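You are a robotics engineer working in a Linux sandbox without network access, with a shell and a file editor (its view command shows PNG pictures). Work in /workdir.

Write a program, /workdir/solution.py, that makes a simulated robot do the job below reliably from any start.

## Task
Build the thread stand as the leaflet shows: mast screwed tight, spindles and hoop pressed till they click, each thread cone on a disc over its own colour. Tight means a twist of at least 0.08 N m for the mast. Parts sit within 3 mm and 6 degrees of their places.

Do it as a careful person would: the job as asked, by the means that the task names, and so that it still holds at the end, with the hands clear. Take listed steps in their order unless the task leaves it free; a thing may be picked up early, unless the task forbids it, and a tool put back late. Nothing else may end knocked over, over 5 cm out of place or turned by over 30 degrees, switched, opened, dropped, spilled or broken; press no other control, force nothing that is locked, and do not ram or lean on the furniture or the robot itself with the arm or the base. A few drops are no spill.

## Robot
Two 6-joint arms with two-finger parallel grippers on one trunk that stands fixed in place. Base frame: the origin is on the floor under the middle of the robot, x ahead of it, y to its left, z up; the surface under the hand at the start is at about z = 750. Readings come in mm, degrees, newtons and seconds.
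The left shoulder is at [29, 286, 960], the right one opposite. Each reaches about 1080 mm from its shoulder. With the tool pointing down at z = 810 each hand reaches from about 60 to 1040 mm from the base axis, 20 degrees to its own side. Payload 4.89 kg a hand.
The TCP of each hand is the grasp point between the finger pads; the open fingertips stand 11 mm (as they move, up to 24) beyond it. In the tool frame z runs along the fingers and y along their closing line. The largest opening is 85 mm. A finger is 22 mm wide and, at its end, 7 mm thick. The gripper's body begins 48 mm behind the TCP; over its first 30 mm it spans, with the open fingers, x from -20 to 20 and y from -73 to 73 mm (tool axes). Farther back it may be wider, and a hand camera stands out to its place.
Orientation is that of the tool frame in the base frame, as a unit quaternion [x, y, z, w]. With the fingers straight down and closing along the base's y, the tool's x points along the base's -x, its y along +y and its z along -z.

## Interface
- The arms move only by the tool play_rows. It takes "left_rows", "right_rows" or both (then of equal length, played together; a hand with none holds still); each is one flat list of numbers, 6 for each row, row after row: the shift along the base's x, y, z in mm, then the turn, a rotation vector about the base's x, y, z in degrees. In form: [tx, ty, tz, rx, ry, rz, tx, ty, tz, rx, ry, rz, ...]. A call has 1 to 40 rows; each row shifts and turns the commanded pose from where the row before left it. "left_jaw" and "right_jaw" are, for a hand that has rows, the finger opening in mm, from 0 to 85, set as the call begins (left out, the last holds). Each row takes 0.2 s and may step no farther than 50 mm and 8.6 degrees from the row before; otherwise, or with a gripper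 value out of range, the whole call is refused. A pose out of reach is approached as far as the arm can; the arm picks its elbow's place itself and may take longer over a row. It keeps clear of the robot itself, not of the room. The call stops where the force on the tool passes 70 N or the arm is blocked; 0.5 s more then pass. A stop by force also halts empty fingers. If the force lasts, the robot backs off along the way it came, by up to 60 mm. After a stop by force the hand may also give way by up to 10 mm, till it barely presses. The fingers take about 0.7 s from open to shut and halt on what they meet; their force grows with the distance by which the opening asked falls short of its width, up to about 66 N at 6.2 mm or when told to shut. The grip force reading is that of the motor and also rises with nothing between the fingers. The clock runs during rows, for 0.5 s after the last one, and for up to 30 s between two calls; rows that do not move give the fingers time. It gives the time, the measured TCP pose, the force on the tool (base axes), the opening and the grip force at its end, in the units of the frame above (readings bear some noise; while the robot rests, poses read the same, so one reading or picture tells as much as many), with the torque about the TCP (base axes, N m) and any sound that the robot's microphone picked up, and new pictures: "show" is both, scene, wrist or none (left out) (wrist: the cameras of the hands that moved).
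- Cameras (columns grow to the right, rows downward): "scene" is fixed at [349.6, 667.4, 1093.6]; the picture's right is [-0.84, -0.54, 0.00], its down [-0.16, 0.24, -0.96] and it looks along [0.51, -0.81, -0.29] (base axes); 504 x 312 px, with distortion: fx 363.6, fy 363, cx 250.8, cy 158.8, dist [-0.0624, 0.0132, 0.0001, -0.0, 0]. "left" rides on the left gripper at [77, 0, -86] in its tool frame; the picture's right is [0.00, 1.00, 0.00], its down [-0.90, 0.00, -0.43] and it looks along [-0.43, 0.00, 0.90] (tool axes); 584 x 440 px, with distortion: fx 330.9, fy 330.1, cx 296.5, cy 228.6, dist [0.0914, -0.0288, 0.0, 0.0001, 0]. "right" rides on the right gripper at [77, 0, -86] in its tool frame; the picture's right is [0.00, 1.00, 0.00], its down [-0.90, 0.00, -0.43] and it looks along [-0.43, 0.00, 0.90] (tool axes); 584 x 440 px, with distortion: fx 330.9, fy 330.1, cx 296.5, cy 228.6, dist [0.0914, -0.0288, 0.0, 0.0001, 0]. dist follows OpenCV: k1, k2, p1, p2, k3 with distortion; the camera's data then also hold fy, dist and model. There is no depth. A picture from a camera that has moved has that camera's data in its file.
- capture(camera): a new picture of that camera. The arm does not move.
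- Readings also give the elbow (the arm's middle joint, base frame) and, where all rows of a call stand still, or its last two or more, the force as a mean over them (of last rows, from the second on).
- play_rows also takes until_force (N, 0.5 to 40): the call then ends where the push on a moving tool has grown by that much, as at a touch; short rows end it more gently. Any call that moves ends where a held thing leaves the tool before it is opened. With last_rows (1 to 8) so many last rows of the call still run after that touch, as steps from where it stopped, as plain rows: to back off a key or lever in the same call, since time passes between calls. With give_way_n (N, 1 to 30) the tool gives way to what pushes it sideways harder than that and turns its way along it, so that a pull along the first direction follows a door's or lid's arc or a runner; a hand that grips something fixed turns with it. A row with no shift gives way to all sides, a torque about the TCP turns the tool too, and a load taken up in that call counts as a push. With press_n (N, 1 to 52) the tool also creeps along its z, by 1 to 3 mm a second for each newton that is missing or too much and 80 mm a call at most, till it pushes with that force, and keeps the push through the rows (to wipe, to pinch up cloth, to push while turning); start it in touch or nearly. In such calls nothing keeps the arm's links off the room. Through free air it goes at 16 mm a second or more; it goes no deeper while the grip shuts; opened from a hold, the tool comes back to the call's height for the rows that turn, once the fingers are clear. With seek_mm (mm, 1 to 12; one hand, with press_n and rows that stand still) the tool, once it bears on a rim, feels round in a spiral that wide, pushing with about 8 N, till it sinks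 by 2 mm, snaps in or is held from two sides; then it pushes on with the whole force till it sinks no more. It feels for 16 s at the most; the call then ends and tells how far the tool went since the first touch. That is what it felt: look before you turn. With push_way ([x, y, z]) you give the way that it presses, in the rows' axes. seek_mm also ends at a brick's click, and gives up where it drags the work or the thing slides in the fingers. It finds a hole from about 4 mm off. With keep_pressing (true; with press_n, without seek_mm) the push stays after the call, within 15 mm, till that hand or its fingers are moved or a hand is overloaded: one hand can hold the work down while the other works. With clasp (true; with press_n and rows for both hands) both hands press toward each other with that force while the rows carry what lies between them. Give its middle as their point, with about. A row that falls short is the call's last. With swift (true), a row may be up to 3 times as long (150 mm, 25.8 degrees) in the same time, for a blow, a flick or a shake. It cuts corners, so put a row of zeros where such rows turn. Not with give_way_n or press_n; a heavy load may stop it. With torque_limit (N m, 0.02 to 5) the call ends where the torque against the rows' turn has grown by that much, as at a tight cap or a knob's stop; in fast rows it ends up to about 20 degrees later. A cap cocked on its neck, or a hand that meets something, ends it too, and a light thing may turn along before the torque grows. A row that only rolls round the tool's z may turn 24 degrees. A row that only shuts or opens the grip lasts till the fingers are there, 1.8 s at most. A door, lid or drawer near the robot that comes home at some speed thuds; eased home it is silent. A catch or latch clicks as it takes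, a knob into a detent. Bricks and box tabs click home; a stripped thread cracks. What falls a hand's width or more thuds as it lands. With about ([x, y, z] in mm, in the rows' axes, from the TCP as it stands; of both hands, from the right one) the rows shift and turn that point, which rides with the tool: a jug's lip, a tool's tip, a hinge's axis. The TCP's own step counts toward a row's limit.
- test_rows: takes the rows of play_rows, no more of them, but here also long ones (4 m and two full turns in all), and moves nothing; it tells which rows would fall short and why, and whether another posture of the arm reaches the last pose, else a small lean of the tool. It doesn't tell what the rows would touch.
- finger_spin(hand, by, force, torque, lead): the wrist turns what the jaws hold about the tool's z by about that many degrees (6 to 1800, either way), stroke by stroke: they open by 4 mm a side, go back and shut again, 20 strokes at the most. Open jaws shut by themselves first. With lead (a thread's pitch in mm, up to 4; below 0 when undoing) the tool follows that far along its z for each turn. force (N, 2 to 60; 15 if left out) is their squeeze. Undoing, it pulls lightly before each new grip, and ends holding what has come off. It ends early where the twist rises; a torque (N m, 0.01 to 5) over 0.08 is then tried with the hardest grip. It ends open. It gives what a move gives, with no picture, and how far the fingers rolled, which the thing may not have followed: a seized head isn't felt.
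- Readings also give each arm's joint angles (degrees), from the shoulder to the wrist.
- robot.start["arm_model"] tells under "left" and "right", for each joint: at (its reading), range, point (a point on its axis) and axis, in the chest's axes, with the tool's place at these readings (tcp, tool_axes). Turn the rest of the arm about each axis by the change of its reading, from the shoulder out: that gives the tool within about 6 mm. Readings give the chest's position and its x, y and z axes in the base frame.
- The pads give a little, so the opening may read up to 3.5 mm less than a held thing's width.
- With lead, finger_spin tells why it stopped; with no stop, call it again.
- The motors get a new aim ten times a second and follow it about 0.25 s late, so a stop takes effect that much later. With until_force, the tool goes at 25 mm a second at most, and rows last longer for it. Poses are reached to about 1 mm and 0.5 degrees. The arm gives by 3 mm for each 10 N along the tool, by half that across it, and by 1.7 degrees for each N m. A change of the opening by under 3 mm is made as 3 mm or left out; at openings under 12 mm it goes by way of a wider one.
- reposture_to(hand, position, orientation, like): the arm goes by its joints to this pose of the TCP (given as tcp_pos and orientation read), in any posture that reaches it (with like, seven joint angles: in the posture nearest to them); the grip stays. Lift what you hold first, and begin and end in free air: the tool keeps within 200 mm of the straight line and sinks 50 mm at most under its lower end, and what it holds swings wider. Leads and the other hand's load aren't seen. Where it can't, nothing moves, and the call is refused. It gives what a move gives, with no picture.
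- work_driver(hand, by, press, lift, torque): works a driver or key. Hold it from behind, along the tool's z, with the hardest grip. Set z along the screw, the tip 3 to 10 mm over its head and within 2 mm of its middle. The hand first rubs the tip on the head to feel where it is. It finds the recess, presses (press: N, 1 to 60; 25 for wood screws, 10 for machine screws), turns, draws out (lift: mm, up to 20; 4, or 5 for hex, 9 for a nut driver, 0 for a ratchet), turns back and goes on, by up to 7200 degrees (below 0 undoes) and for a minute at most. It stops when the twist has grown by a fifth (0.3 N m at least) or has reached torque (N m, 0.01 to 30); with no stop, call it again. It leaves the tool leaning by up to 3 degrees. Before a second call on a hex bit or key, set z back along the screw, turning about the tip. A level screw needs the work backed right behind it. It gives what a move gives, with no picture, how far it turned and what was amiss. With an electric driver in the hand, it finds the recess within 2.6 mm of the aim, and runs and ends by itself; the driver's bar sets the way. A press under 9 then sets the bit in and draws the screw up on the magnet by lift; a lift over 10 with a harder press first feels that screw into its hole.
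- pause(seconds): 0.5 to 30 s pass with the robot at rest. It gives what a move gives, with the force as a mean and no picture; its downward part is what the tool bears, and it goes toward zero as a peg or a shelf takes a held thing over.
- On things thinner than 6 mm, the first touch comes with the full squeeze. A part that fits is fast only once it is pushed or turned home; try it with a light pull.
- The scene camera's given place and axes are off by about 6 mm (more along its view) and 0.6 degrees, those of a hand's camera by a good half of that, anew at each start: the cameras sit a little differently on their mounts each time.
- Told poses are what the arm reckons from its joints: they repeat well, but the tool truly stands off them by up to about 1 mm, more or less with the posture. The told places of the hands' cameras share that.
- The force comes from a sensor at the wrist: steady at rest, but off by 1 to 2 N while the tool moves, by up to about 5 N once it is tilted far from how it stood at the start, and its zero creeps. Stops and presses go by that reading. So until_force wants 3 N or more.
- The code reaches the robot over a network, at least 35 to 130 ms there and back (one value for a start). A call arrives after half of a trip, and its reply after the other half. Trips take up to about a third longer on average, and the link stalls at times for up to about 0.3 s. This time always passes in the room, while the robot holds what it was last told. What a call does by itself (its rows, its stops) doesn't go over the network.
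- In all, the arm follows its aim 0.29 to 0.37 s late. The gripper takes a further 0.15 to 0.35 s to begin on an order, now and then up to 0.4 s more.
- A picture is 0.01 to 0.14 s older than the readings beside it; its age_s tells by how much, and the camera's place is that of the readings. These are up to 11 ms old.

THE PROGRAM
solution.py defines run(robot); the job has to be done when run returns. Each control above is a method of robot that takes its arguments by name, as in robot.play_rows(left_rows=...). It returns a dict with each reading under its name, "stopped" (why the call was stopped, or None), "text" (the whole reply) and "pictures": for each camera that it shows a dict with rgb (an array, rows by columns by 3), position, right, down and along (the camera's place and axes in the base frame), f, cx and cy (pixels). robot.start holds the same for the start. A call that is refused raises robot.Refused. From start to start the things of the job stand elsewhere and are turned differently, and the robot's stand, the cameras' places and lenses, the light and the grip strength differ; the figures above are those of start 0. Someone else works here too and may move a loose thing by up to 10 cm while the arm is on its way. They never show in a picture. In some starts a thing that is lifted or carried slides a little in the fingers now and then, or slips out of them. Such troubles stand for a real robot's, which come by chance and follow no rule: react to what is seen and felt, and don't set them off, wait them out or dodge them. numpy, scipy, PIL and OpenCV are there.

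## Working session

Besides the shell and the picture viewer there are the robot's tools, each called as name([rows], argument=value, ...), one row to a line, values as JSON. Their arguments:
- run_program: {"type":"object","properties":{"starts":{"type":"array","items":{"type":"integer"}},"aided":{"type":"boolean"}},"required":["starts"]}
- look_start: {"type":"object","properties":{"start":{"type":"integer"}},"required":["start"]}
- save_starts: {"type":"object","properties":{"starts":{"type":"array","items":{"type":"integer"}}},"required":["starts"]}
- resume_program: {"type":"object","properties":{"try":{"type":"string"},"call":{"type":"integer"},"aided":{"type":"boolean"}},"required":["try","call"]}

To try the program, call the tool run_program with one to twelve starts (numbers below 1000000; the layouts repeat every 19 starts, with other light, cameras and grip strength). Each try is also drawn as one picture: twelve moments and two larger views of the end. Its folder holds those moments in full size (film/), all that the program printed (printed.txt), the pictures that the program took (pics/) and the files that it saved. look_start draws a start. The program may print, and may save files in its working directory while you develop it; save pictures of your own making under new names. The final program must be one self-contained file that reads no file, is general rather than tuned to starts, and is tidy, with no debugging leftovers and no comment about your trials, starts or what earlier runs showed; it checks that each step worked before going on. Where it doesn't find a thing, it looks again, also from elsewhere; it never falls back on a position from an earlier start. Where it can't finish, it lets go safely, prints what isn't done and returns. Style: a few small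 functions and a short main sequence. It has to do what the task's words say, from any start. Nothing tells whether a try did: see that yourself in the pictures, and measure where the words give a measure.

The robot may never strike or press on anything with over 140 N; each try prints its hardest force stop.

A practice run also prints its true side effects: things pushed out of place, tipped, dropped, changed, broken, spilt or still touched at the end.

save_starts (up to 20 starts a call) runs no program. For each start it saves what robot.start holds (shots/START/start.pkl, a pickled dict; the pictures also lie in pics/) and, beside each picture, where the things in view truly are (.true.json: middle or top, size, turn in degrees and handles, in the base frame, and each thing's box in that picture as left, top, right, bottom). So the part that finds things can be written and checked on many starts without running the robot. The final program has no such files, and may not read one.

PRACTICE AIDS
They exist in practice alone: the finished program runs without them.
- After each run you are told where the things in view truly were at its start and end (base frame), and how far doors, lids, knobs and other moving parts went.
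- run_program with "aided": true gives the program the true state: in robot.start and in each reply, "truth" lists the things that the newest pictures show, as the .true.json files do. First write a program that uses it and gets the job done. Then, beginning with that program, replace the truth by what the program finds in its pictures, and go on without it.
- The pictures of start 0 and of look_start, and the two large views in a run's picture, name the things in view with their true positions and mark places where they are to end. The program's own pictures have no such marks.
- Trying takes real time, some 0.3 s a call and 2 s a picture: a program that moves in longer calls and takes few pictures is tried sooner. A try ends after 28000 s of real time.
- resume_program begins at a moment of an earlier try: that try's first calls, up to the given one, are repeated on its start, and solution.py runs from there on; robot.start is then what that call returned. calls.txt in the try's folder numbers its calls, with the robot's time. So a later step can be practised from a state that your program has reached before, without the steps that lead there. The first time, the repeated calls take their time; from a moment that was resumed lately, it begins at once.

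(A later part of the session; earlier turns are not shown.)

run_program(starts=[3713,5001,5003,5005,5007,5009,5011,5013,5015,5017,5019,5021])

```text
start 3713: the program ran to its end; ended at 1197 s after 467 calls; force stops 0; side effects: none; picture: runs/045_start3713/film.png
truly, at the start (base frame, mm): thread stand base middle [647.0, -36.0, 768.0], turned -100.0 degrees; cone disc middle [550.0, 268.0, 763.0], turned -90.0 degrees; purple thread cone middle [796.0, 225.0, 792.0], turned -91.0 degrees; cone disc middle [550.0, 200.0, 763.0], turned -90.0 degrees; yellow thread cone middle [705.0, 268.0, 792.0], turned -90.0 degrees; cone disc middle [538.0, 138.0, 763.0], turned 171.0 degrees; green thread cone middle [808.0, 106.0, 792.0], turned -70.0 degrees; cone disc middle [613.0, 298.0, 763.0], turned 27.0 degrees; cream thread cone middle [705.0, 132.0, 792.0], turned -90.0 degrees; cone disc middle [622.0, 200.0, 763.0], turned -90.0 degrees; red thread cone middle [803.0, 296.0, 792.0], turned 135.0 degrees; cone disc middle [622.0, 132.0, 763.0], turned -90.0 degrees; blue thread cone middle [705.0, 200.0, 792.0], turned -90.0 degrees; spindle middle [665.0, -200.0, 813.0], turned -90.0 degrees; spindle middle [665.0, -250.0, 813.0], turned -90.0 degrees; spindle middle [665.0, -300.0, 813.0], turned -90.0 degrees
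truly, at the end (base frame, mm): thread stand base middle [647.0, -36.0, 768.0], turned -100.0 degrees; cone disc middle [598.0, 5.0, 786.0], turned 153.0 degrees; purple thread cone middle [598.0, 6.0, 825.0], turned -131.0 degrees; cone disc middle [707.0, -14.0, 786.0], turned -24.0 degrees; yellow thread cone middle [587.0, -58.0, 826.0], turned -141.0 degrees; cone disc middle [696.0, -77.0, 786.0], turned -84.0 degrees; green thread cone middle [638.0, -99.0, 826.0], turned -110.0 degrees; cone disc middle [658.0, 28.0, 786.0], turned -153.0 degrees; cream thread cone middle [697.0, -76.0, 826.0], turned -100.0 degrees; cone disc middle [587.0, -58.0, 786.0], turned -82.0 degrees; red thread cone middle [708.0, -14.0, 825.0], turned -174.0 degrees; cone disc middle [637.0, -99.0, 786.0], turned -52.0 degrees; blue thread cone middle [658.0, 28.0, 825.0], turned 170.0 degrees; spindle middle [658.0, 27.0, 817.0], turned -95.0 degrees; spindle middle [707.0, -14.0, 817.0], turned -70.0 degrees; spindle middle [697.0, -77.0, 817.0], turned -90.0 degrees
Trouble: the disc has slid in the fingers.
Trouble: the disc is not where it was.
The stand is built.

start 5001: the program ran to its end; ended at 1227 s after 474 calls; force stops 0; side effects: none; picture: runs/045_start5001/film.png
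truly, at the start (base frame, mm): thread stand base middle [753.0, 63.0, 768.0], turned 170.0 degrees; cone disc middle [605.0, 411.0, 760.0], turned -95.0 degrees; purple thread cone middle [827.0, 300.0, 792.0], turned -90.0 degrees; cone disc middle [600.0, 300.0, 763.0], turned -90.0 degrees; yellow thread cone middle [760.0, 381.0, 792.0], turned -160.0 degrees; cone disc middle [600.0, 232.0, 763.0], turned -90.0 degrees; green thread cone middle [827.0, 232.0, 792.0], turned -90.0 degrees; cone disc middle [672.0, 368.0, 763.0], turned -90.0 degrees; cream thread cone middle [755.0, 232.0, 792.0], turned -90.0 degrees; cone disc middle [672.0, 300.0, 763.0], turned -90.0 degrees; red thread cone middle [827.0, 368.0, 792.0], turned -90.0 degrees; cone disc middle [668.0, 219.0, 763.0], turned 13.0 degrees; blue thread cone middle [766.0, 297.0, 792.0], turned 24.0 degrees; spindle middle [715.0, -100.0, 813.0], turned -90.0 degrees; spindle middle [715.0, -150.0, 813.0], turned -90.0 degrees; spindle middle [715.0, -200.0, 813.0], turned -90.0 degrees
truly, at the end (base frame, mm): thread stand base middle [701.0, 60.0, 768.0], turned 172.0 degrees; cone disc middle [677.0, 119.0, 786.0], turned 117.0 degrees; purple thread cone middle [741.0, 111.0, 826.0], turned 151.0 degrees; cone disc middle [638.0, 68.0, 786.0], turned -108.0 degrees; yellow thread cone middle [677.0, 118.0, 826.0], turned 62.0 degrees; cone disc middle [663.0, 10.0, 786.0], turned -79.0 degrees; green thread cone middle [638.0, 67.0, 826.0], turned -129.0 degrees; cone disc middle [741.0, 110.0, 786.0], turned 86.0 degrees; cream thread cone middle [662.0, 9.0, 825.0], turned -118.0 degrees; cone disc middle [765.0, 51.0, 786.0], turned -180.0 degrees; red thread cone middle [725.0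, 0.0, 826.0], turned -78.0 degrees; cone disc middle [726.0, 1.0, 786.0], turned 125.0 degrees; blue thread cone middle [764.0, 51.0, 826.0], turned 65.0 degrees; spindle middle [677.0, 119.0, 817.0], turned -158.0 degrees; spindle middle [662.0, 10.0, 817.0], turned -88.0 degrees; spindle middle [765.0, 52.0, 817.0], turned -98.0 degrees
Trouble: the disc has slid in the fingers.
The stand is built.

start 5003: the program ran to its end; ended at 1171 s after 434 calls; force stops 0; side effects: none; picture: runs/045_start5003/film.png
truly, at the start (base frame, mm): thread stand base middle [827.0, 61.0, 768.0], turned -86.0 degrees; cone disc middle [650.0, 368.0, 763.0], turned -90.0 degrees; purple thread cone middle [877.0, 300.0, 792.0], turned -90.0 degrees; cone disc middle [650.0, 300.0, 763.0], turned -90.0 degrees; yellow thread cone middle [788.0, 365.0, 792.0], turned -116.0 degrees; cone disc middle [650.0, 232.0, 763.0], turned -90.0 degrees; green thread cone middle [877.0, 232.0, 792.0], turned -90.0 degrees; cone disc middle [722.0, 368.0, 763.0], turned -90.0 degrees; cream thread cone middle [805.0, 232.0, 792.0], turned -90.0 degrees; cone disc middle [722.0, 300.0, 763.0], turned -90.0 degrees; red thread cone middle [877.0, 368.0, 792.0], turned -90.0 degrees; cone disc middle [722.0, 232.0, 763.0], turned -90.0 degrees; blue thread cone middle [800.0, 288.0, 792.0], turned -96.0 degrees; spindle middle [764.0, -101.0, 813.0], turned -89.0 degrees; spindle middle [765.0, -151.0, 813.0], turned -89.0 degrees; spindle middle [766.0, -201.0, 813.0], turned -89.0 degrees
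truly, at the end (base frame, mm): thread stand base middle [705.0, 56.0, 768.0], turned -87.0 degrees; cone disc middle [702.0, 120.0, 786.0], turned 91.0 degrees; purple thread cone middle [648.0, 86.0, 826.0], turned -128.0 degrees; cone disc middle [648.0, 85.0, 786.0], turned -149.0 degrees; yellow thread cone middle [652.0, 22.0, 825.0], turned -168.0 degrees; cone disc middle [652.0, 21.0, 786.0], turned -100.0 degrees; green thread cone middle [710.0, -8.0, 825.0], turned -27.0 degrees; cone disc middle [759.0, 91.0, 786.0], turned 75.0 degrees; cream thread cone middle [762.0, 27.0, 825.0], turned -38.0 degrees; cone disc middle [762.0, 27.0, 786.0], turned -101.0 degrees; red thread cone middle [759.0, 91.0, 825.0], turned 32.0 degrees; cone disc middle [708.0, -8.0, 786.0], turned -40.0 degrees; blue thread cone middle [702.0, 120.0, 826.0], turned -64.0 degrees; spindle middle [702.0, 120.0, 817.0], turned -176.0 degrees; spindle middle [648.0, 85.0, 817.0], turned -17.0 degrees; spindle middle [652.0, 21.0, 817.0], turned -96.0 degrees
The stand is built.

start 5005: the program ran to its end; ended at 1489 s after 581 calls; force stops 1, the hardest at 70 N; side effects: none; picture: runs/045_start5005/film.png
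truly, at the start (base frame, mm): thread stand base middle [647.0, -36.0, 768.0], turned -100.0 degrees; cone disc middle [550.0, 268.0, 763.0], turned -90.0 degrees; purple thread cone middle [796.0, 225.0, 792.0], turned -91.0 degrees; cone disc middle [550.0, 200.0, 763.0], turned -90.0 degrees; yellow thread cone middle [705.0, 268.0, 792.0], turned -90.0 degrees; cone disc middle [538.0, 138.0, 763.0], turned 171.0 degrees; green thread cone middle [808.0, 106.0, 792.0], turned -70.0 degrees; cone disc middle [613.0, 298.0, 763.0], turned 27.0 degrees; cream thread cone middle [705.0, 132.0, 792.0], turned -90.0 degrees; cone disc middle [622.0, 200.0, 763.0], turned -90.0 degrees; red thread cone middle [803.0, 296.0, 792.0], turned 135.0 degrees; cone disc middle [622.0, 132.0, 763.0], turned -90.0 degrees; blue thread cone middle [705.0, 200.0, 792.0], turned -90.0 degrees; spindle middle [665.0, -200.0, 813.0], turned -90.0 degrees; spindle middle [665.0, -250.0, 813.0], turned -90.0 degrees; spindle middle [665.0, -300.0, 813.0], turned -90.0 degrees
truly, at the end (base frame, mm): thread stand base middle [647.0, -36.0, 768.0], turned -100.0 degrees; cone disc middle [598.0, 6.0, 786.0], turned 152.0 degrees; purple thread cone middle [598.0, 5.0, 826.0], turned -130.0 degrees; cone disc middle [708.0, -14.0, 786.0], turned 31.0 degrees; yellow thread cone middle [587.0, -57.0, 826.0], turned -141.0 degrees; cone disc middle [697.0, -77.0, 786.0], turned -92.0 degrees; green thread cone middle [638.0, -99.0, 826.0], turned -110.0 degrees; cone disc middle [659.0, 28.0, 786.0], turned -139.0 degrees; cream thread cone middle [698.0, -77.0, 826.0], turned 20.0 degrees; cone disc middle [588.0, -57.0, 786.0], turned -58.0 degrees; red thread cone middle [708.0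, -13.0, 826.0], turned -64.0 degrees; cone disc middle [636.0, -99.0, 786.0], turned -43.0 degrees; blue thread cone middle [658.0, 28.0, 826.0], turned -60.0 degrees; spindle middle [659.0, 27.0, 817.0], turned -113.0 degrees; spindle middle [707.0, -14.0, 817.0], turned -70.0 degrees; spindle middle [696.0, -77.0, 817.0], turned 1.0 degrees
Trouble: the mast is not where it was.
Trouble: the spindle is not on its seat.
Trouble: the fingers did not get hold of the spindle.
Trouble: the cone slipped out of the fingers.
The stand is built.

start 5007: the program ran to its end; ended at 1228 s after 446 calls; force stops 0; side effects: none; picture: runs/045_start5007/film.png
truly, at the start (base frame, mm): thread stand base middle [878.0, 10.0, 768.0], turned -92.0 degrees; cone disc middle [686.0, 349.0, 763.0], turned 140.0 degrees; purple thread cone middle [927.0, 250.0, 792.0], turned -90.0 degrees; cone disc middle [700.0, 250.0, 763.0], turned -90.0 degrees; yellow thread cone middle [855.0, 318.0, 792.0], turned -90.0 degrees; cone disc middle [700.0, 182.0, 763.0], turned -90.0 degrees; green thread cone middle [927.0, 182.0, 792.0], turned -90.0 degrees; cone disc middle [772.0, 318.0, 763.0], turned -90.0 degrees; cream thread cone middle [855.0, 182.0, 792.0], turned -90.0 degrees; cone disc middle [772.0, 250.0, 763.0], turned -90.0 degrees; red thread cone middle [946.0, 342.0, 792.0], turned 5.0 degrees; cone disc middle [772.0, 182.0, 763.0], turned -90.0 degrees; blue thread cone middle [855.0, 250.0, 792.0], turned -90.0 degrees; spindle middle [798.0, -149.0, 813.0], turned -89.0 degrees; spindle middle [799.0, -199.0, 813.0], turned -89.0 degrees; spindle middle [800.0, -249.0, 813.0], turned -89.0 degrees
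truly, at the end (base frame, mm): thread stand base middle [741.0, 5.0, 768.0], turned -87.0 degrees; cone disc middle [738.0, 68.0, 786.0], turned -30.0 degrees; purple thread cone middle [685.0, 33.0, 826.0], turned -117.0 degrees; cone disc middle [684.0, 33.0, 786.0], turned -93.0 degrees; yellow thread cone middle [688.0, -31.0, 825.0], turned -133.0 degrees; cone disc middle [688.0, -31.0, 786.0], turned -99.0 degrees; green thread cone middle [746.0, -60.0, 825.0], turned -7.0 degrees; cone disc middle [795.0, 39.0, 786.0], turned 62.0 degrees; cream thread cone middle [798.0, -25.0, 826.0], turned -136.0 degrees; cone disc middle [799.0, -25.0, 786.0], turned -13.0 degrees; red thread cone middle [795.0, 39.0, 826.0], turned 138.0 degrees; cone disc middle [745.0, -59.0, 786.0], turned -41.0 degrees; blue thread cone middle [738.0, 68.0, 825.0], turned -117.0 degrees; spindle middle [738.0, 69.0, 817.0], turned 174.0 degrees; spindle middle [684.0, 34.0, 817.0], turned -126.0 degrees; spindle middle [688.0, -30.0, 817.0], turned -55.0 degrees
The stand is built.

start 5009: the program ran to its end; ended at 1243 s after 462 calls; force stops 0; side effects: none; picture: runs/045_start5009/film.png
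truly, at the start (base frame, mm): thread stand base middle [631.0, 12.0, 768.0], turned -81.0 degrees; cone disc middle [555.0, 362.0, 763.0], turned -7.0 degrees; purple thread cone middle [774.0, 263.0, 792.0], turned -91.0 degrees; cone disc middle [547.0, 269.0, 763.0], turned -91.0 degrees; yellow thread cone middle [704.0, 333.0, 792.0], turned -91.0 degrees; cone disc middle [545.0, 201.0, 763.0], turned -91.0 degrees; green thread cone middle [802.0, 190.0, 792.0], turned 9.0 degrees; cone disc middle [621.0, 335.0, 763.0], turned -91.0 degrees; cream thread cone middle [700.0, 197.0, 792.0], turned -91.0 degrees; cone disc middle [619.0, 267.0, 763.0], turned -91.0 degrees; red thread cone middle [776.0, 331.0, 792.0], turned -91.0 degrees; cone disc middle [617.0, 199.0, 763.0], turned -91.0 degrees; blue thread cone middle [702.0, 265.0, 792.0], turned -91.0 degrees; spindle middle [665.0, -150.0, 813.0], turned -90.0 degrees; spindle middle [665.0, -200.0, 813.0], turned -90.0 degrees; spindle middle [665.0, -250.0, 813.0], turned -90.0 degrees
truly, at the end (base frame, mm): thread stand base middle [631.0, 12.0, 768.0], turned -81.0 degrees; cone disc middle [681.0, 53.0, 786.0], turned 116.0 degrees; purple thread cone middle [571.0, 36.0, 826.0], turned -122.0 degrees; cone disc middle [571.0, 35.0, 786.0], turned -101.0 degrees; yellow thread cone middle [582.0, -28.0, 826.0], turned -132.0 degrees; cone disc middle [582.0, -29.0, 786.0], turned -96.0 degrees; green thread cone middle [642.0, -51.0, 825.0], turned 109.0 degrees; cone disc middle [621.0, 75.0, 786.0], turned 58.0 degrees; cream thread cone middle [690.0, -10.0, 825.0], turned -112.0 degrees; cone disc middle [691.0, -11.0, 786.0], turned -95.0 degrees; red thread cone middle [680.0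, 53.0, 826.0], turned -162.0 degrees; cone disc middle [642.0, -51.0, 786.0], turned -36.0 degrees; blue thread cone middle [621.0, 76.0, 826.0], turned -112.0 degrees; spindle middle [621.0, 75.0, 817.0], turned -170.0 degrees; spindle middle [571.0, 35.0, 817.0], turned -12.0 degrees; spindle middle [581.0, -29.0, 817.0], turned -100.0 degrees
Trouble: the fingers did not get hold of the disc.
The stand is built.

start 5011: the program ran to its end; ended at 1176 s after 431 calls; force stops 1, the hardest at 70 N; side effects: none; picture: runs/045_start5011/film.png
truly, at the start (base frame, mm): thread stand base middle [887.0, -83.0, 768.0], turned -97.0 degrees; cone disc middle [705.0, 237.0, 763.0], turned 153.0 degrees; purple thread cone middle [927.0, 150.0, 792.0], turned -90.0 degrees; cone disc middle [700.0, 150.0, 763.0], turned -90.0 degrees; yellow thread cone middle [855.0, 218.0, 792.0], turned -90.0 degrees; cone disc middle [700.0, 82.0, 763.0], turned -90.0 degrees; green thread cone middle [927.0, 82.0, 792.0], turned -90.0 degrees; cone disc middle [772.0, 218.0, 763.0], turned -90.0 degrees; cream thread cone middle [855.0, 82.0, 792.0], turned -90.0 degrees; cone disc middle [772.0, 150.0, 763.0], turned -90.0 degrees; red thread cone middle [923.0, 247.0, 792.0], turned 58.0 degrees; cone disc middle [772.0, 82.0, 763.0], turned -90.0 degrees; blue thread cone middle [855.0, 150.0, 792.0], turned -90.0 degrees; spindle middle [806.0, -248.0, 813.0], turned -87.0 degrees; spindle middle [808.0, -298.0, 813.0], turned -87.0 degrees; spindle middle [811.0, -348.0, 813.0], turned -87.0 degrees
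truly, at the end (base frame, mm): thread stand base middle [690.0, -76.0, 768.0], turned -94.0 degrees; cone disc middle [694.0, -12.0, 786.0], turned -22.0 degrees; purple thread cone middle [637.0, -40.0, 825.0], turned -134.0 degrees; cone disc middle [633.0, -104.0, 786.0], turned -63.0 degrees; yellow thread cone middle [633.0, -104.0, 826.0], turned -143.0 degrees; cone disc middle [686.0, -139.0, 786.0], turned -50.0 degrees; green thread cone middle [686.0, -140.0, 826.0], turned -4.0 degrees; cone disc middle [636.0, -40.0, 786.0], turned 105.0 degrees; cream thread cone middle [744.0, -111.0, 826.0], turned -104.0 degrees; cone disc middle [747.0, -48.0, 786.0], turned -82.0 degrees; red thread cone middle [748.0, -48.0, 825.0], turned -35.0 degrees; cone disc middle [743.0, -111.0, 786.0], turned -20.0 degrees; blue thread cone middle [694.0, -13.0, 825.0], turned -54.0 degrees; spindle middle [694.0, -12.0, 817.0], turned -92.0 degrees; spindle middle [748.0, -47.0, 817.0], turned -159.0 degrees; spindle middle [743.0, -111.0, 817.0], turned -160.0 degrees
The stand is built.

start 5013: the program ran to its end; ended at 1201 s after 441 calls; force stops 0; side effects: none; picture: runs/045_start5013/film.png
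truly, at the start (base frame, mm): thread stand base middle [879.0, 15.0, 768.0], turned -94.0 degrees; cone disc middle [700.0, 318.0, 763.0], turned -90.0 degrees; purple thread cone middle [927.0, 250.0, 792.0], turned -90.0 degrees; cone disc middle [700.0, 250.0, 763.0], turned -90.0 degrees; yellow thread cone middle [855.0, 318.0, 792.0], turned -90.0 degrees; cone disc middle [700.0, 182.0, 763.0], turned -90.0 degrees; green thread cone middle [935.0, 163.0, 792.0], turned 77.0 degrees; cone disc middle [772.0, 318.0, 763.0], turned -90.0 degrees; cream thread cone middle [855.0, 182.0, 792.0], turned -90.0 degrees; cone disc middle [786.0, 248.0, 763.0], turned -124.0 degrees; red thread cone middle [927.0, 318.0, 792.0], turned -90.0 degrees; cone disc middle [762.0, 174.0, 763.0], turned -88.0 degrees; blue thread cone middle [856.0, 239.0, 792.0], turned -91.0 degrees; spindle middle [805.0, -153.0, 813.0], turned -90.0 degrees; spindle middle [805.0, -203.0, 813.0], turned -90.0 degrees; spindle middle [805.0, -253.0, 813.0], turned -90.0 degrees
truly, at the end (base frame, mm): thread stand base middle [738.0, 10.0, 768.0], turned -87.0 degrees; cone disc middle [735.0, 74.0, 786.0], turned 94.0 degrees; purple thread cone middle [681.0, 39.0, 825.0], turned -127.0 degrees; cone disc middle [682.0, 39.0, 786.0], turned -160.0 degrees; yellow thread cone middle [684.0, -26.0, 825.0], turned -147.0 degrees; cone disc middle [685.0, -25.0, 786.0], turned -88.0 degrees; green thread cone middle [741.0, -54.0, 825.0], turned 169.0 degrees; cone disc middle [792.0, 45.0, 786.0], turned 63.0 degrees; cream thread cone middle [795.0, -19.0, 825.0], turned -37.0 degrees; cone disc middle [796.0, -19.0, 786.0], turned 174.0 degrees; red thread cone middle [792.0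, 45.0, 825.0], turned 43.0 degrees; cone disc middle [741.0, -54.0, 786.0], turned 7.0 degrees; blue thread cone middle [735.0, 74.0, 825.0], turned -58.0 degrees; spindle middle [735.0, 74.0, 817.0], turned 174.0 degrees; spindle middle [681.0, 39.0, 817.0], turned -26.0 degrees; spindle middle [685.0, -25.0, 817.0], turned -97.0 degrees
The stand is built.

start 5015: the program ran to its end; ended at 5358 s after 2200 calls; force stops 0; side effects: spindle4 on the floor; picture: runs/045_start5015/film.png
truly, at the start (base frame, mm): thread stand base middle [818.0, 71.0, 768.0], turned -92.0 degrees; cone disc middle [628.0, 404.0, 762.0], turned 127.0 degrees; purple thread cone middle [877.0, 300.0, 792.0], turned -90.0 degrees; cone disc middle [650.0, 300.0, 763.0], turned -90.0 degrees; yellow thread cone middle [805.0, 368.0, 792.0], turned -90.0 degrees; cone disc middle [650.0, 232.0, 763.0], turned -90.0 degrees; green thread cone middle [908.0, 213.0, 792.0], turned 0.0 degrees; cone disc middle [711.0, 394.0, 763.0], turned 65.0 degrees; cream thread cone middle [805.0, 232.0, 792.0], turned -90.0 degrees; cone disc middle [722.0, 300.0, 763.0], turned -90.0 degrees; red thread cone middle [894.0, 389.0, 792.0], turned -138.0 degrees; cone disc middle [722.0, 232.0, 763.0], turned -90.0 degrees; blue thread cone middle [783.0, 300.0, 792.0], turned -24.0 degrees; spindle middle [793.0, -102.0, 813.0], turned -91.0 degrees; spindle middle [792.0, -152.0, 813.0], turned -91.0 degrees; spindle middle [791.0, -202.0, 813.0], turned -91.0 degrees
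truly, at the end (base frame, mm): thread stand base middle [695.0, 68.0, 768.0], turned -85.0 degrees; cone disc middle [628.0, 404.0, 762.0], turned 127.0 degrees; purple thread cone middle [877.0, 300.0, 792.0], turned -90.0 degrees; cone disc middle [650.0, 300.0, 763.0], turned -90.0 degrees; yellow thread cone middle [805.0, 368.0, 792.0], turned -90.0 degrees; cone disc middle [650.0, 232.0, 763.0], turned -90.0 degrees; green thread cone middle [908.0, 213.0, 792.0], turned 0.0 degrees; cone disc middle [711.0, 394.0, 763.0], turned 65.0 degrees; cream thread cone middle [805.0, 232.0, 792.0], turned -90.0 degrees; cone disc middle [722.0, 300.0, 763.0], turned -90.0 degrees; red thread cone middle [894.0, 389.0, 792.0], turned -138.0 degrees; cone disc middle [722.0, 232.0, 763.0], turned -90.0 degrees; blue thread cone middle [783.0, 300.0, 792.0], turned -24.0 degrees; spindle middle [689.0, 132.0, 817.0], turned 3.0 degrees; spindle middle [637.0, 95.0, 817.0], turned -117.0 degrees; spindle middle [752.0, 40.0, 817.0], turned -157.0 degrees
Trouble: the spindle slipped out of the fingers.
Trouble: the spindle slipped out of the fingers.
Trouble: there is no spindle to be had.
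Trouble: there is no spindle to be had.
Trouble: there is no spindle to be had.
Trouble: there is no spindle to be had.
Trouble: there is no spindle to be had.
Not mounted: spindle, disc, disc, disc, disc, disc, disc, cone, cone, cone, cone, cone, cone, hoop.

start 5017: the program ran to its end; ended at 1131 s after 425 calls; force stops 0; side effects: none; picture: runs/045_start5017/film.png
truly, at the start (base frame, mm): thread stand base middle [718.0, 33.0, 768.0], turned -91.0 degrees; cone disc middle [547.0, 325.0, 763.0], turned -90.0 degrees; purple thread cone middle [756.0, 258.0, 792.0], turned 3.0 degrees; cone disc middle [546.0, 257.0, 763.0], turned -90.0 degrees; yellow thread cone middle [689.0, 343.0, 792.0], turned -72.0 degrees; cone disc middle [546.0, 189.0, 763.0], turned -90.0 degrees; green thread cone middle [773.0, 188.0, 792.0], turned -90.0 degrees; cone disc middle [619.0, 325.0, 763.0], turned -90.0 degrees; cream thread cone middle [701.0, 189.0, 792.0], turned -90.0 degrees; cone disc middle [618.0, 257.0, 763.0], turned -90.0 degrees; red thread cone middle [774.0, 324.0, 792.0], turned -90.0 degrees; cone disc middle [618.0, 189.0, 763.0], turned -90.0 degrees; blue thread cone middle [682.0, 277.0, 792.0], turned -113.0 degrees; spindle middle [661.0, -150.0, 813.0], turned -90.0 degrees; spindle middle [661.0, -200.0, 813.0], turned -90.0 degrees; spindle middle [661.0, -250.0, 813.0], turned -90.0 degrees
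truly, at the end (base frame, mm): thread stand base middle [718.0, 33.0, 768.0], turned -91.0 degrees; cone disc middle [719.0, 98.0, 786.0], turned 89.0 degrees; purple thread cone middle [663.0, 67.0, 825.0], turned 13.0 degrees; cone disc middle [773.0, 65.0, 786.0], turned 97.0 degrees; yellow thread cone middle [662.0, 2.0, 826.0], turned -134.0 degrees; cone disc middle [772.0, 1.0, 786.0], turned 136.0 degrees; green thread cone middle [717.0, -31.0, 825.0], turned -11.0 degrees; cone disc middle [663.0, 66.0, 786.0], turned -120.0 degrees; cream thread cone middle [772.0, 1.0, 826.0], turned -100.0 degrees; cone disc middle [662.0, 2.0, 786.0], turned -102.0 degrees; red thread cone middle [773.0, 64.0, 826.0], turned -170.0 degrees; cone disc middle [717.0, -31.0, 786.0], turned -43.0 degrees; blue thread cone middle [719.0, 97.0, 826.0], turned 157.0 degrees; spindle middle [663.0, 66.0, 817.0], turned -120.0 degrees; spindle middle [662.0, 2.0, 817.0], turned -60.0 degrees; spindle middle [717.0, -31.0, 817.0], turned -41.0 degrees
The stand is built.

start 5019: the program ran to its end; ended at 1400 s after 544 calls; force stops 0; side effects: none; picture: runs/045_start5019/film.png
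truly, at the start (base frame, mm): thread stand base middle [814.0, -95.0, 768.0], turned -92.0 degrees; cone disc middle [650.0, 218.0, 763.0], turned -90.0 degrees; purple thread cone middle [877.0, 150.0, 792.0], turned -90.0 degrees; cone disc middle [633.0, 153.0, 763.0], turned -110.0 degrees; yellow thread cone middle [800.0, 249.0, 792.0], turned -14.0 degrees; cone disc middle [650.0, 82.0, 763.0], turned -90.0 degrees; green thread cone middle [877.0, 82.0, 792.0], turned -90.0 degrees; cone disc middle [722.0, 218.0, 763.0], turned -90.0 degrees; cream thread cone middle [805.0, 82.0, 792.0], turned -90.0 degrees; cone disc middle [722.0, 150.0, 763.0], turned -90.0 degrees; red thread cone middle [877.0, 218.0, 792.0], turned -90.0 degrees; cone disc middle [740.0, 88.0, 763.0], turned 64.0 degrees; blue thread cone middle [818.0, 189.0, 792.0], turned -5.0 degrees; spindle middle [765.0, -250.0, 813.0], turned -90.0 degrees; spindle middle [765.0, -300.0, 813.0], turned -90.0 degrees; spindle middle [765.0, -350.0, 813.0], turned -90.0 degrees
truly, at the end (base frame, mm): thread stand base middle [679.0, -90.0, 768.0], turned -93.0 degrees; cone disc middle [626.0, -54.0, 786.0], turned 176.0 degrees; purple thread cone middle [625.0, -55.0, 825.0], turned -123.0 degrees; cone disc middle [736.0, -61.0, 786.0], turned -168.0 degrees; yellow thread cone middle [621.0, -118.0, 826.0], turned -78.0 degrees; cone disc middle [676.0, -154.0, 786.0], turned 14.0 degrees; green thread cone middle [675.0, -153.0, 826.0], turned -13.0 degrees; cone disc middle [682.0, -26.0, 786.0], turned 99.0 degrees; cream thread cone middle [732.0, -125.0, 826.0], turned -73.0 degrees; cone disc middle [622.0, -118.0, 786.0], turned -18.0 degrees; red thread cone middle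 [735.0, -62.0, 826.0], turned 67.0 degrees; cone disc middle [733.0, -125.0, 786.0], turned -179.0 degrees; blue thread cone middle [682.0, -27.0, 826.0], turned 32.0 degrees; spindle middle [682.0, -26.0, 817.0], turned 176.0 degrees; spindle middle [736.0, -61.0, 817.0], turned -54.0 degrees; spindle middle [732.0, -125.0, 817.0], turned -176.0 degrees
Trouble: the mast has slid in the fingers.
Trouble: the mast slipped out of the fingers.
The stand is built.

start 5021: the program ran to its end; ended at 1164 s after 454 calls; force stops 0; side effects: none; picture: runs/045_start5021/film.png
truly, at the start (base frame, mm): thread stand base middle [725.0, -41.0, 768.0], turned -4.0 degrees; cone disc middle [628.0, 311.0, 760.0], turned -24.0 degrees; purple thread cone middle [877.0, 200.0, 792.0], turned -90.0 degrees; cone disc middle [650.0, 200.0, 763.0], turned -90.0 degrees; yellow thread cone middle [788.0, 290.0, 792.0], turned 162.0 degrees; cone disc middle [650.0, 132.0, 763.0], turned -90.0 degrees; green thread cone middle [877.0, 132.0, 792.0], turned -90.0 degrees; cone disc middle [722.0, 268.0, 763.0], turned -90.0 degrees; cream thread cone middle [805.0, 132.0, 792.0], turned -90.0 degrees; cone disc middle [722.0, 200.0, 763.0], turned -90.0 degrees; red thread cone middle [877.0, 268.0, 792.0], turned -90.0 degrees; cone disc middle [722.0, 132.0, 763.0], turned -90.0 degrees; blue thread cone middle [805.0, 200.0, 792.0], turned -90.0 degrees; spindle middle [765.0, -200.0, 813.0], turned -90.0 degrees; spindle middle [765.0, -250.0, 813.0], turned -90.0 degrees; spindle middle [765.0, -300.0, 813.0], turned -90.0 degrees
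truly, at the end (base frame, mm): thread stand base middle [725.0, -41.0, 768.0], turned -4.0 degrees; cone disc middle [697.0, 17.0, 786.0], turned -107.0 degrees; purple thread cone middle [690.0, -93.0, 825.0], turned -34.0 degrees; cone disc middle [662.0, -36.0, 786.0], turned -106.0 degrees; yellow thread cone middle [754.0, -97.0, 825.0], turned -142.0 degrees; cone disc middle [690.0, -94.0, 786.0], turned -79.0 degrees; green thread cone middle [789.0, -44.0, 825.0], turned -64.0 degrees; cone disc middle [761.0, 13.0, 786.0], turned 99.0 degrees; cream thread cone middle [760.0, 13.0, 826.0], turned -4.0 degrees; cone disc middle [789.0, -45.0, 786.0], turned -114.0 degrees; red thread cone middle [697.0, 18.0, 826.0], turned 166.0 degrees; cone disc middle [754.0, -98.0, 786.0], turned -77.0 degrees; blue thread cone middle [661.0, -36.0, 826.0], turned -83.0 degrees; spindle middle [697.0, 17.0, 817.0], turned -63.0 degrees; spindle middle [662.0, -37.0, 817.0], turned -93.0 degrees; spindle middle [690.0, -94.0, 817.0], turned -83.0 degrees
Trouble: the disc slipped out of the fingers.
The stand is built.
```

```bash
cd /workdir && cmp solution.py old/solution_v3.py && echo same; dev/keep 045; ls runs | grep 045; cat tmp/end.py; cat tmp/last.py
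```

```text
same
6.6G	/workdir/keep
045_start3713
045_start5001
045_start5003
045_start5005
045_start5007
045_start5009
045_start5011
045_start5013
045_start5015
045_start5017
045_start5019
045_start5021
import sys,glob,json,cv2,numpy as np
run=sys.argv[1]; tiles=[]
for d in sorted(glob.glob(f'/workdir/runs/{run}_*')):
    im=cv2.imread(sorted(glob.glob(d+'/film/11_*'))[0]); h,w=im.shape[:2]
    hsv=cv2.cvtColor(im,cv2.COLOR_BGR2HSV)
    f0=cv2.imread(sorted(glob.glob(d+'/film/01_*'))[0])
    m=((hsv[...,1]>120)&(hsv[...,2]>35)&(np.abs(im.astype(int)-f0).sum(2)>50)&((hsv[...,0]>35)&(hsv[...,0]<150)))
    ys,xs=np.nonzero(m); cx,cy=int(np.median(xs)),int(np.median(ys))
    s=int(w*.13); p=cv2.copyMakeBorder(im,200,200,200,200,cv2.BORDER_CONSTANT)
    t=p[cy+200-int(s*1.45):cy+200+int(s*.75),cx+200-s:cx+200+s]
    t=cv2.resize(t,(320,352),interpolation=cv2.INTER_CUBIC); t=np.uint8(np.clip(t*(200/np.percentile(t,97)),0,255))
    cv2.putText(t,d[-4:],(4,18),0,.6,(0,255,255),2); tiles.append(t)
while len(tiles)%5: tiles.append(0*tiles[0])
cv2.imwrite('/workdir/tmp/a.png',np.vstack([np.hstack(tiles[k:k+5]) for k in range(0,len(tiles),5)])); print(w,h)
import sys,glob,cv2,numpy as np
d,a,b,cols=sys.argv[1],int(sys.argv[2]),int(sys.argv[3]),int(sys.argv[4]); fs=sorted(glob.glob(f'/workdir/runs/{d}/pics/*.png'))[a:b or None]; T=[]
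for f in fs:
    t=cv2.resize(cv2.imread(f),(1600//cols,1600//cols*440//584),interpolation=cv2.INTER_AREA); t=np.uint8(np.clip(t*(220/np.percentile(t,98)),0,255)); cv2.putText(t,f.split('/')[-1][:-4],(3,15),0,.5,(0,255,255),1); T.append(t)
while len(T)%cols: T.append(0*T[0])
cv2.imwrite('/workdir/tmp/a.png',np.vstack([np.hstack(T[k:k+cols]) for k in range(0,len(T),cols)]))
```

```bash
cd /workdir && dev/py tmp/end.py 045; ls runs/045_start5015 runs/045_start5015/film; ls runs/045_start5015/pics/*.png | wc -l; cat runs/045_start5015/printed.txt | cut -c1-200 | head -60
```

```text
640 400
runs/045_start5015:
calls.txt
film
film.png
pics
printed.txt
solution.py

runs/045_start5015/film:
00_0s.png
01_101s.png
02_177s.png
03_498s.png
04_956s.png
05_1310s.png
06_1799s.png
07_2217s.png
08_3043s.png
09_4169s.png
10_4623s.png
11_5358s.png
1020
Trouble: the spindle slipped out of the fingers.
Trouble: the spindle slipped out of the fingers.
Trouble: there is no spindle to be had.
Trouble: there is no spindle to be had.
Trouble: there is no spindle to be had.
Trouble: there is no spindle to be had.
Trouble: there is no spindle to be had.
Not mounted: spindle, disc, disc, disc, disc, disc, disc, cone, cone, cone, cone, cone, cone, hoop.
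```

View /workdir/tmp/a.png

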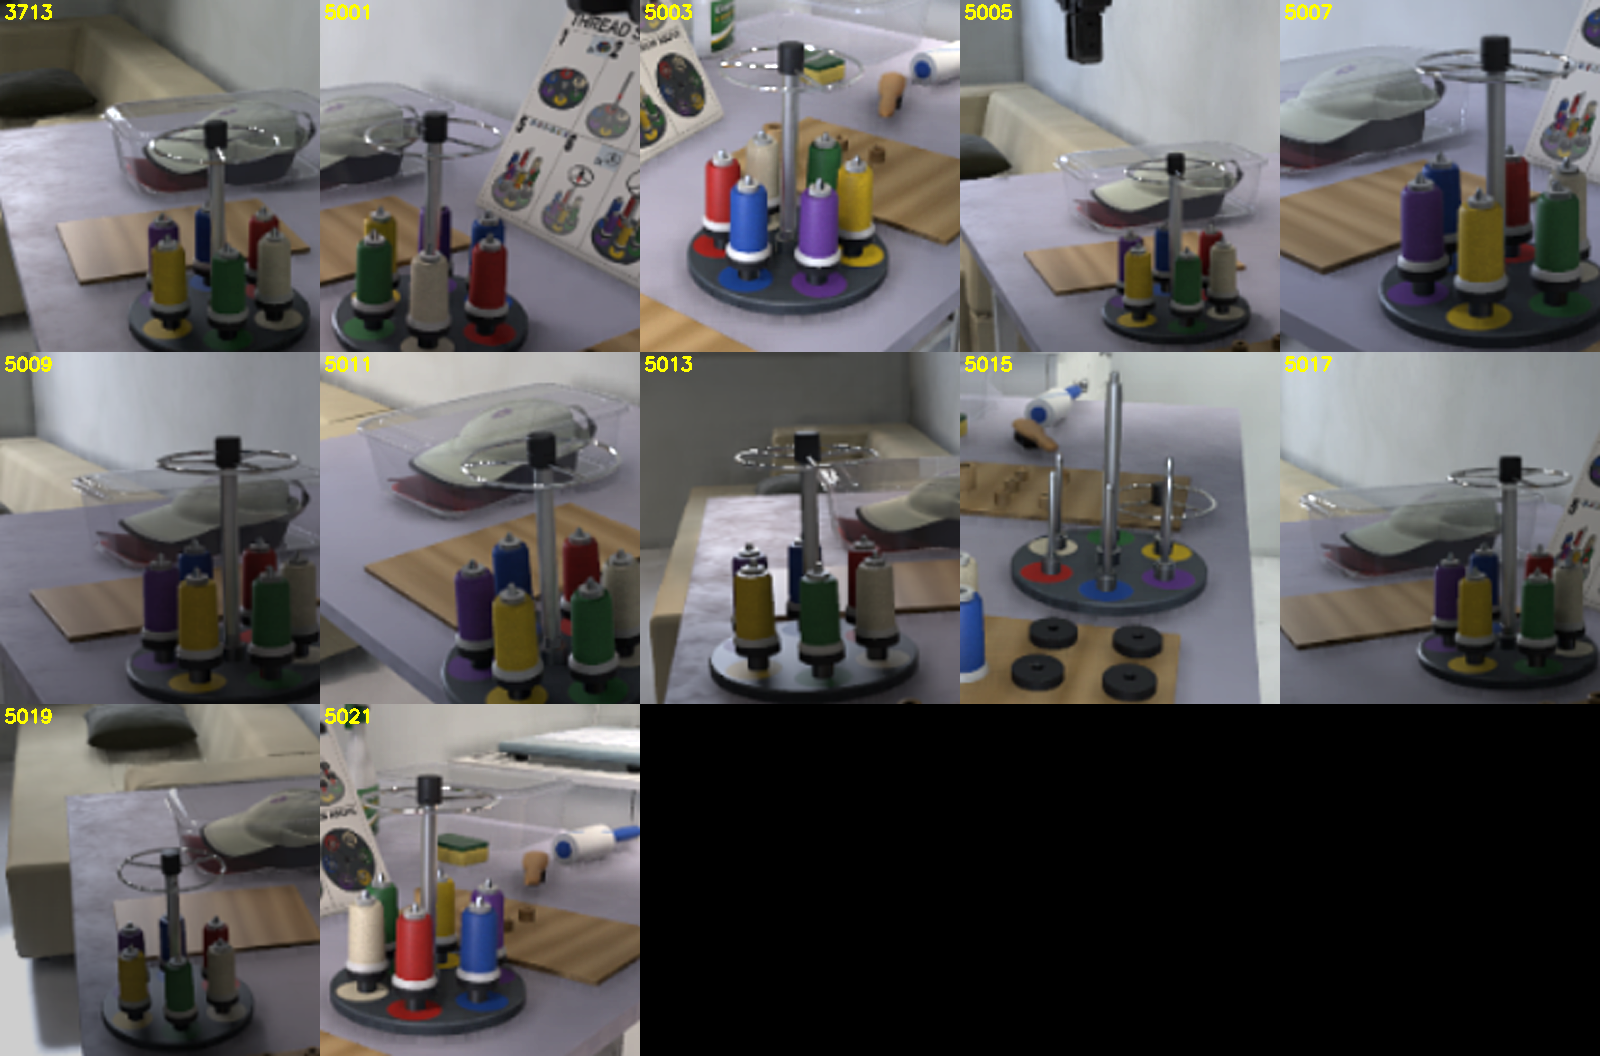

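```bash
cd /workdir && head -c 600 runs/045_start5015/calls.txt; echo; grep -n -i -E "left the|leaves|thud|slip" runs/045_start5015/calls.txt | cut -c1-220 | head -20; ls runs/045_start5015/pics/*.png | head -80 | xargs -n1 basename | tr '\n' ' '
```

```text
1 3.5 s play_rows
2 6.8 s play_rows
3 6.9 s capture
4 11.8 s play_rows
5 11.8 s capture
6 16.6 s play_rows
7 16.7 s capture
8 20.5 s play_rows
9 20.5 s capture
10 24.5 s play_rows
11 24.5 s capture
12 30.6 s play_rows
13 35.5 s play_rows
14 35.6 s capture
15 40.4 s play_rows
16 40.5 s capture
17 44.7 s play_rows
18 44.7 s capture
19 48.5 s play_rows
20 48.6 s capture
21 52.6 s play_rows
22 52.6 s capture
23 58.9 s play_rows
24 59.0 s capture
25 62.6 s play_rows
26 62.7 s capture
27 66.2 s play_rows
28 66.3 s capture
29 77.6 s play_rows
30 82.7 s play_rows
31 82.8 s capture
32 86.4 s play_rows

000_left.png 000_right.png 000_scene.png 004_right.png 006_right.png 009_right.png 012_right.png 014_right.png 018_left.png 021_left.png 023_left.png 026_left.png 028_left.png 031_left.png 033_left.png 036_left.png 041_right.png 043_right.png 046_right.png 051_left.png 060_left.png 062_left.png 065_left.png 067_left.png 070_left.png 072_left.png 074_left.png 077_left.png 081_right.png 083_right.png 086_right.png 088_right.png 090_right.png 093_right.png 095_right.png 098_right.png 1000_right.png 1002_right.png 1004_right.png 1006_right.png 1008_right.png 100_right.png 1010_right.png 1012_right.png 1014_right.png 1016_right.png 1018_right.png 1020_right.png 1022_right.png 1025_right.png 1027_right.png 1029_right.png 1031_right.png 1033_right.png 1035_right.png 1037_right.png 1039_right.png 1041_right.png 1043_right.png 1045_right.png 1047_right.png 1049_right.png 1051_right.png 1053_right.png 1055_right.png 1057_right.png 1059_right.png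 105_right.png 1061_right.png 1063_right.png 1065_right.png 1067_right.png 1069_right.png 1071_right.png 1074_left.png 1076_left.png 1078_left.png 107_right.png 1080_left.png 1082_left.png 
```

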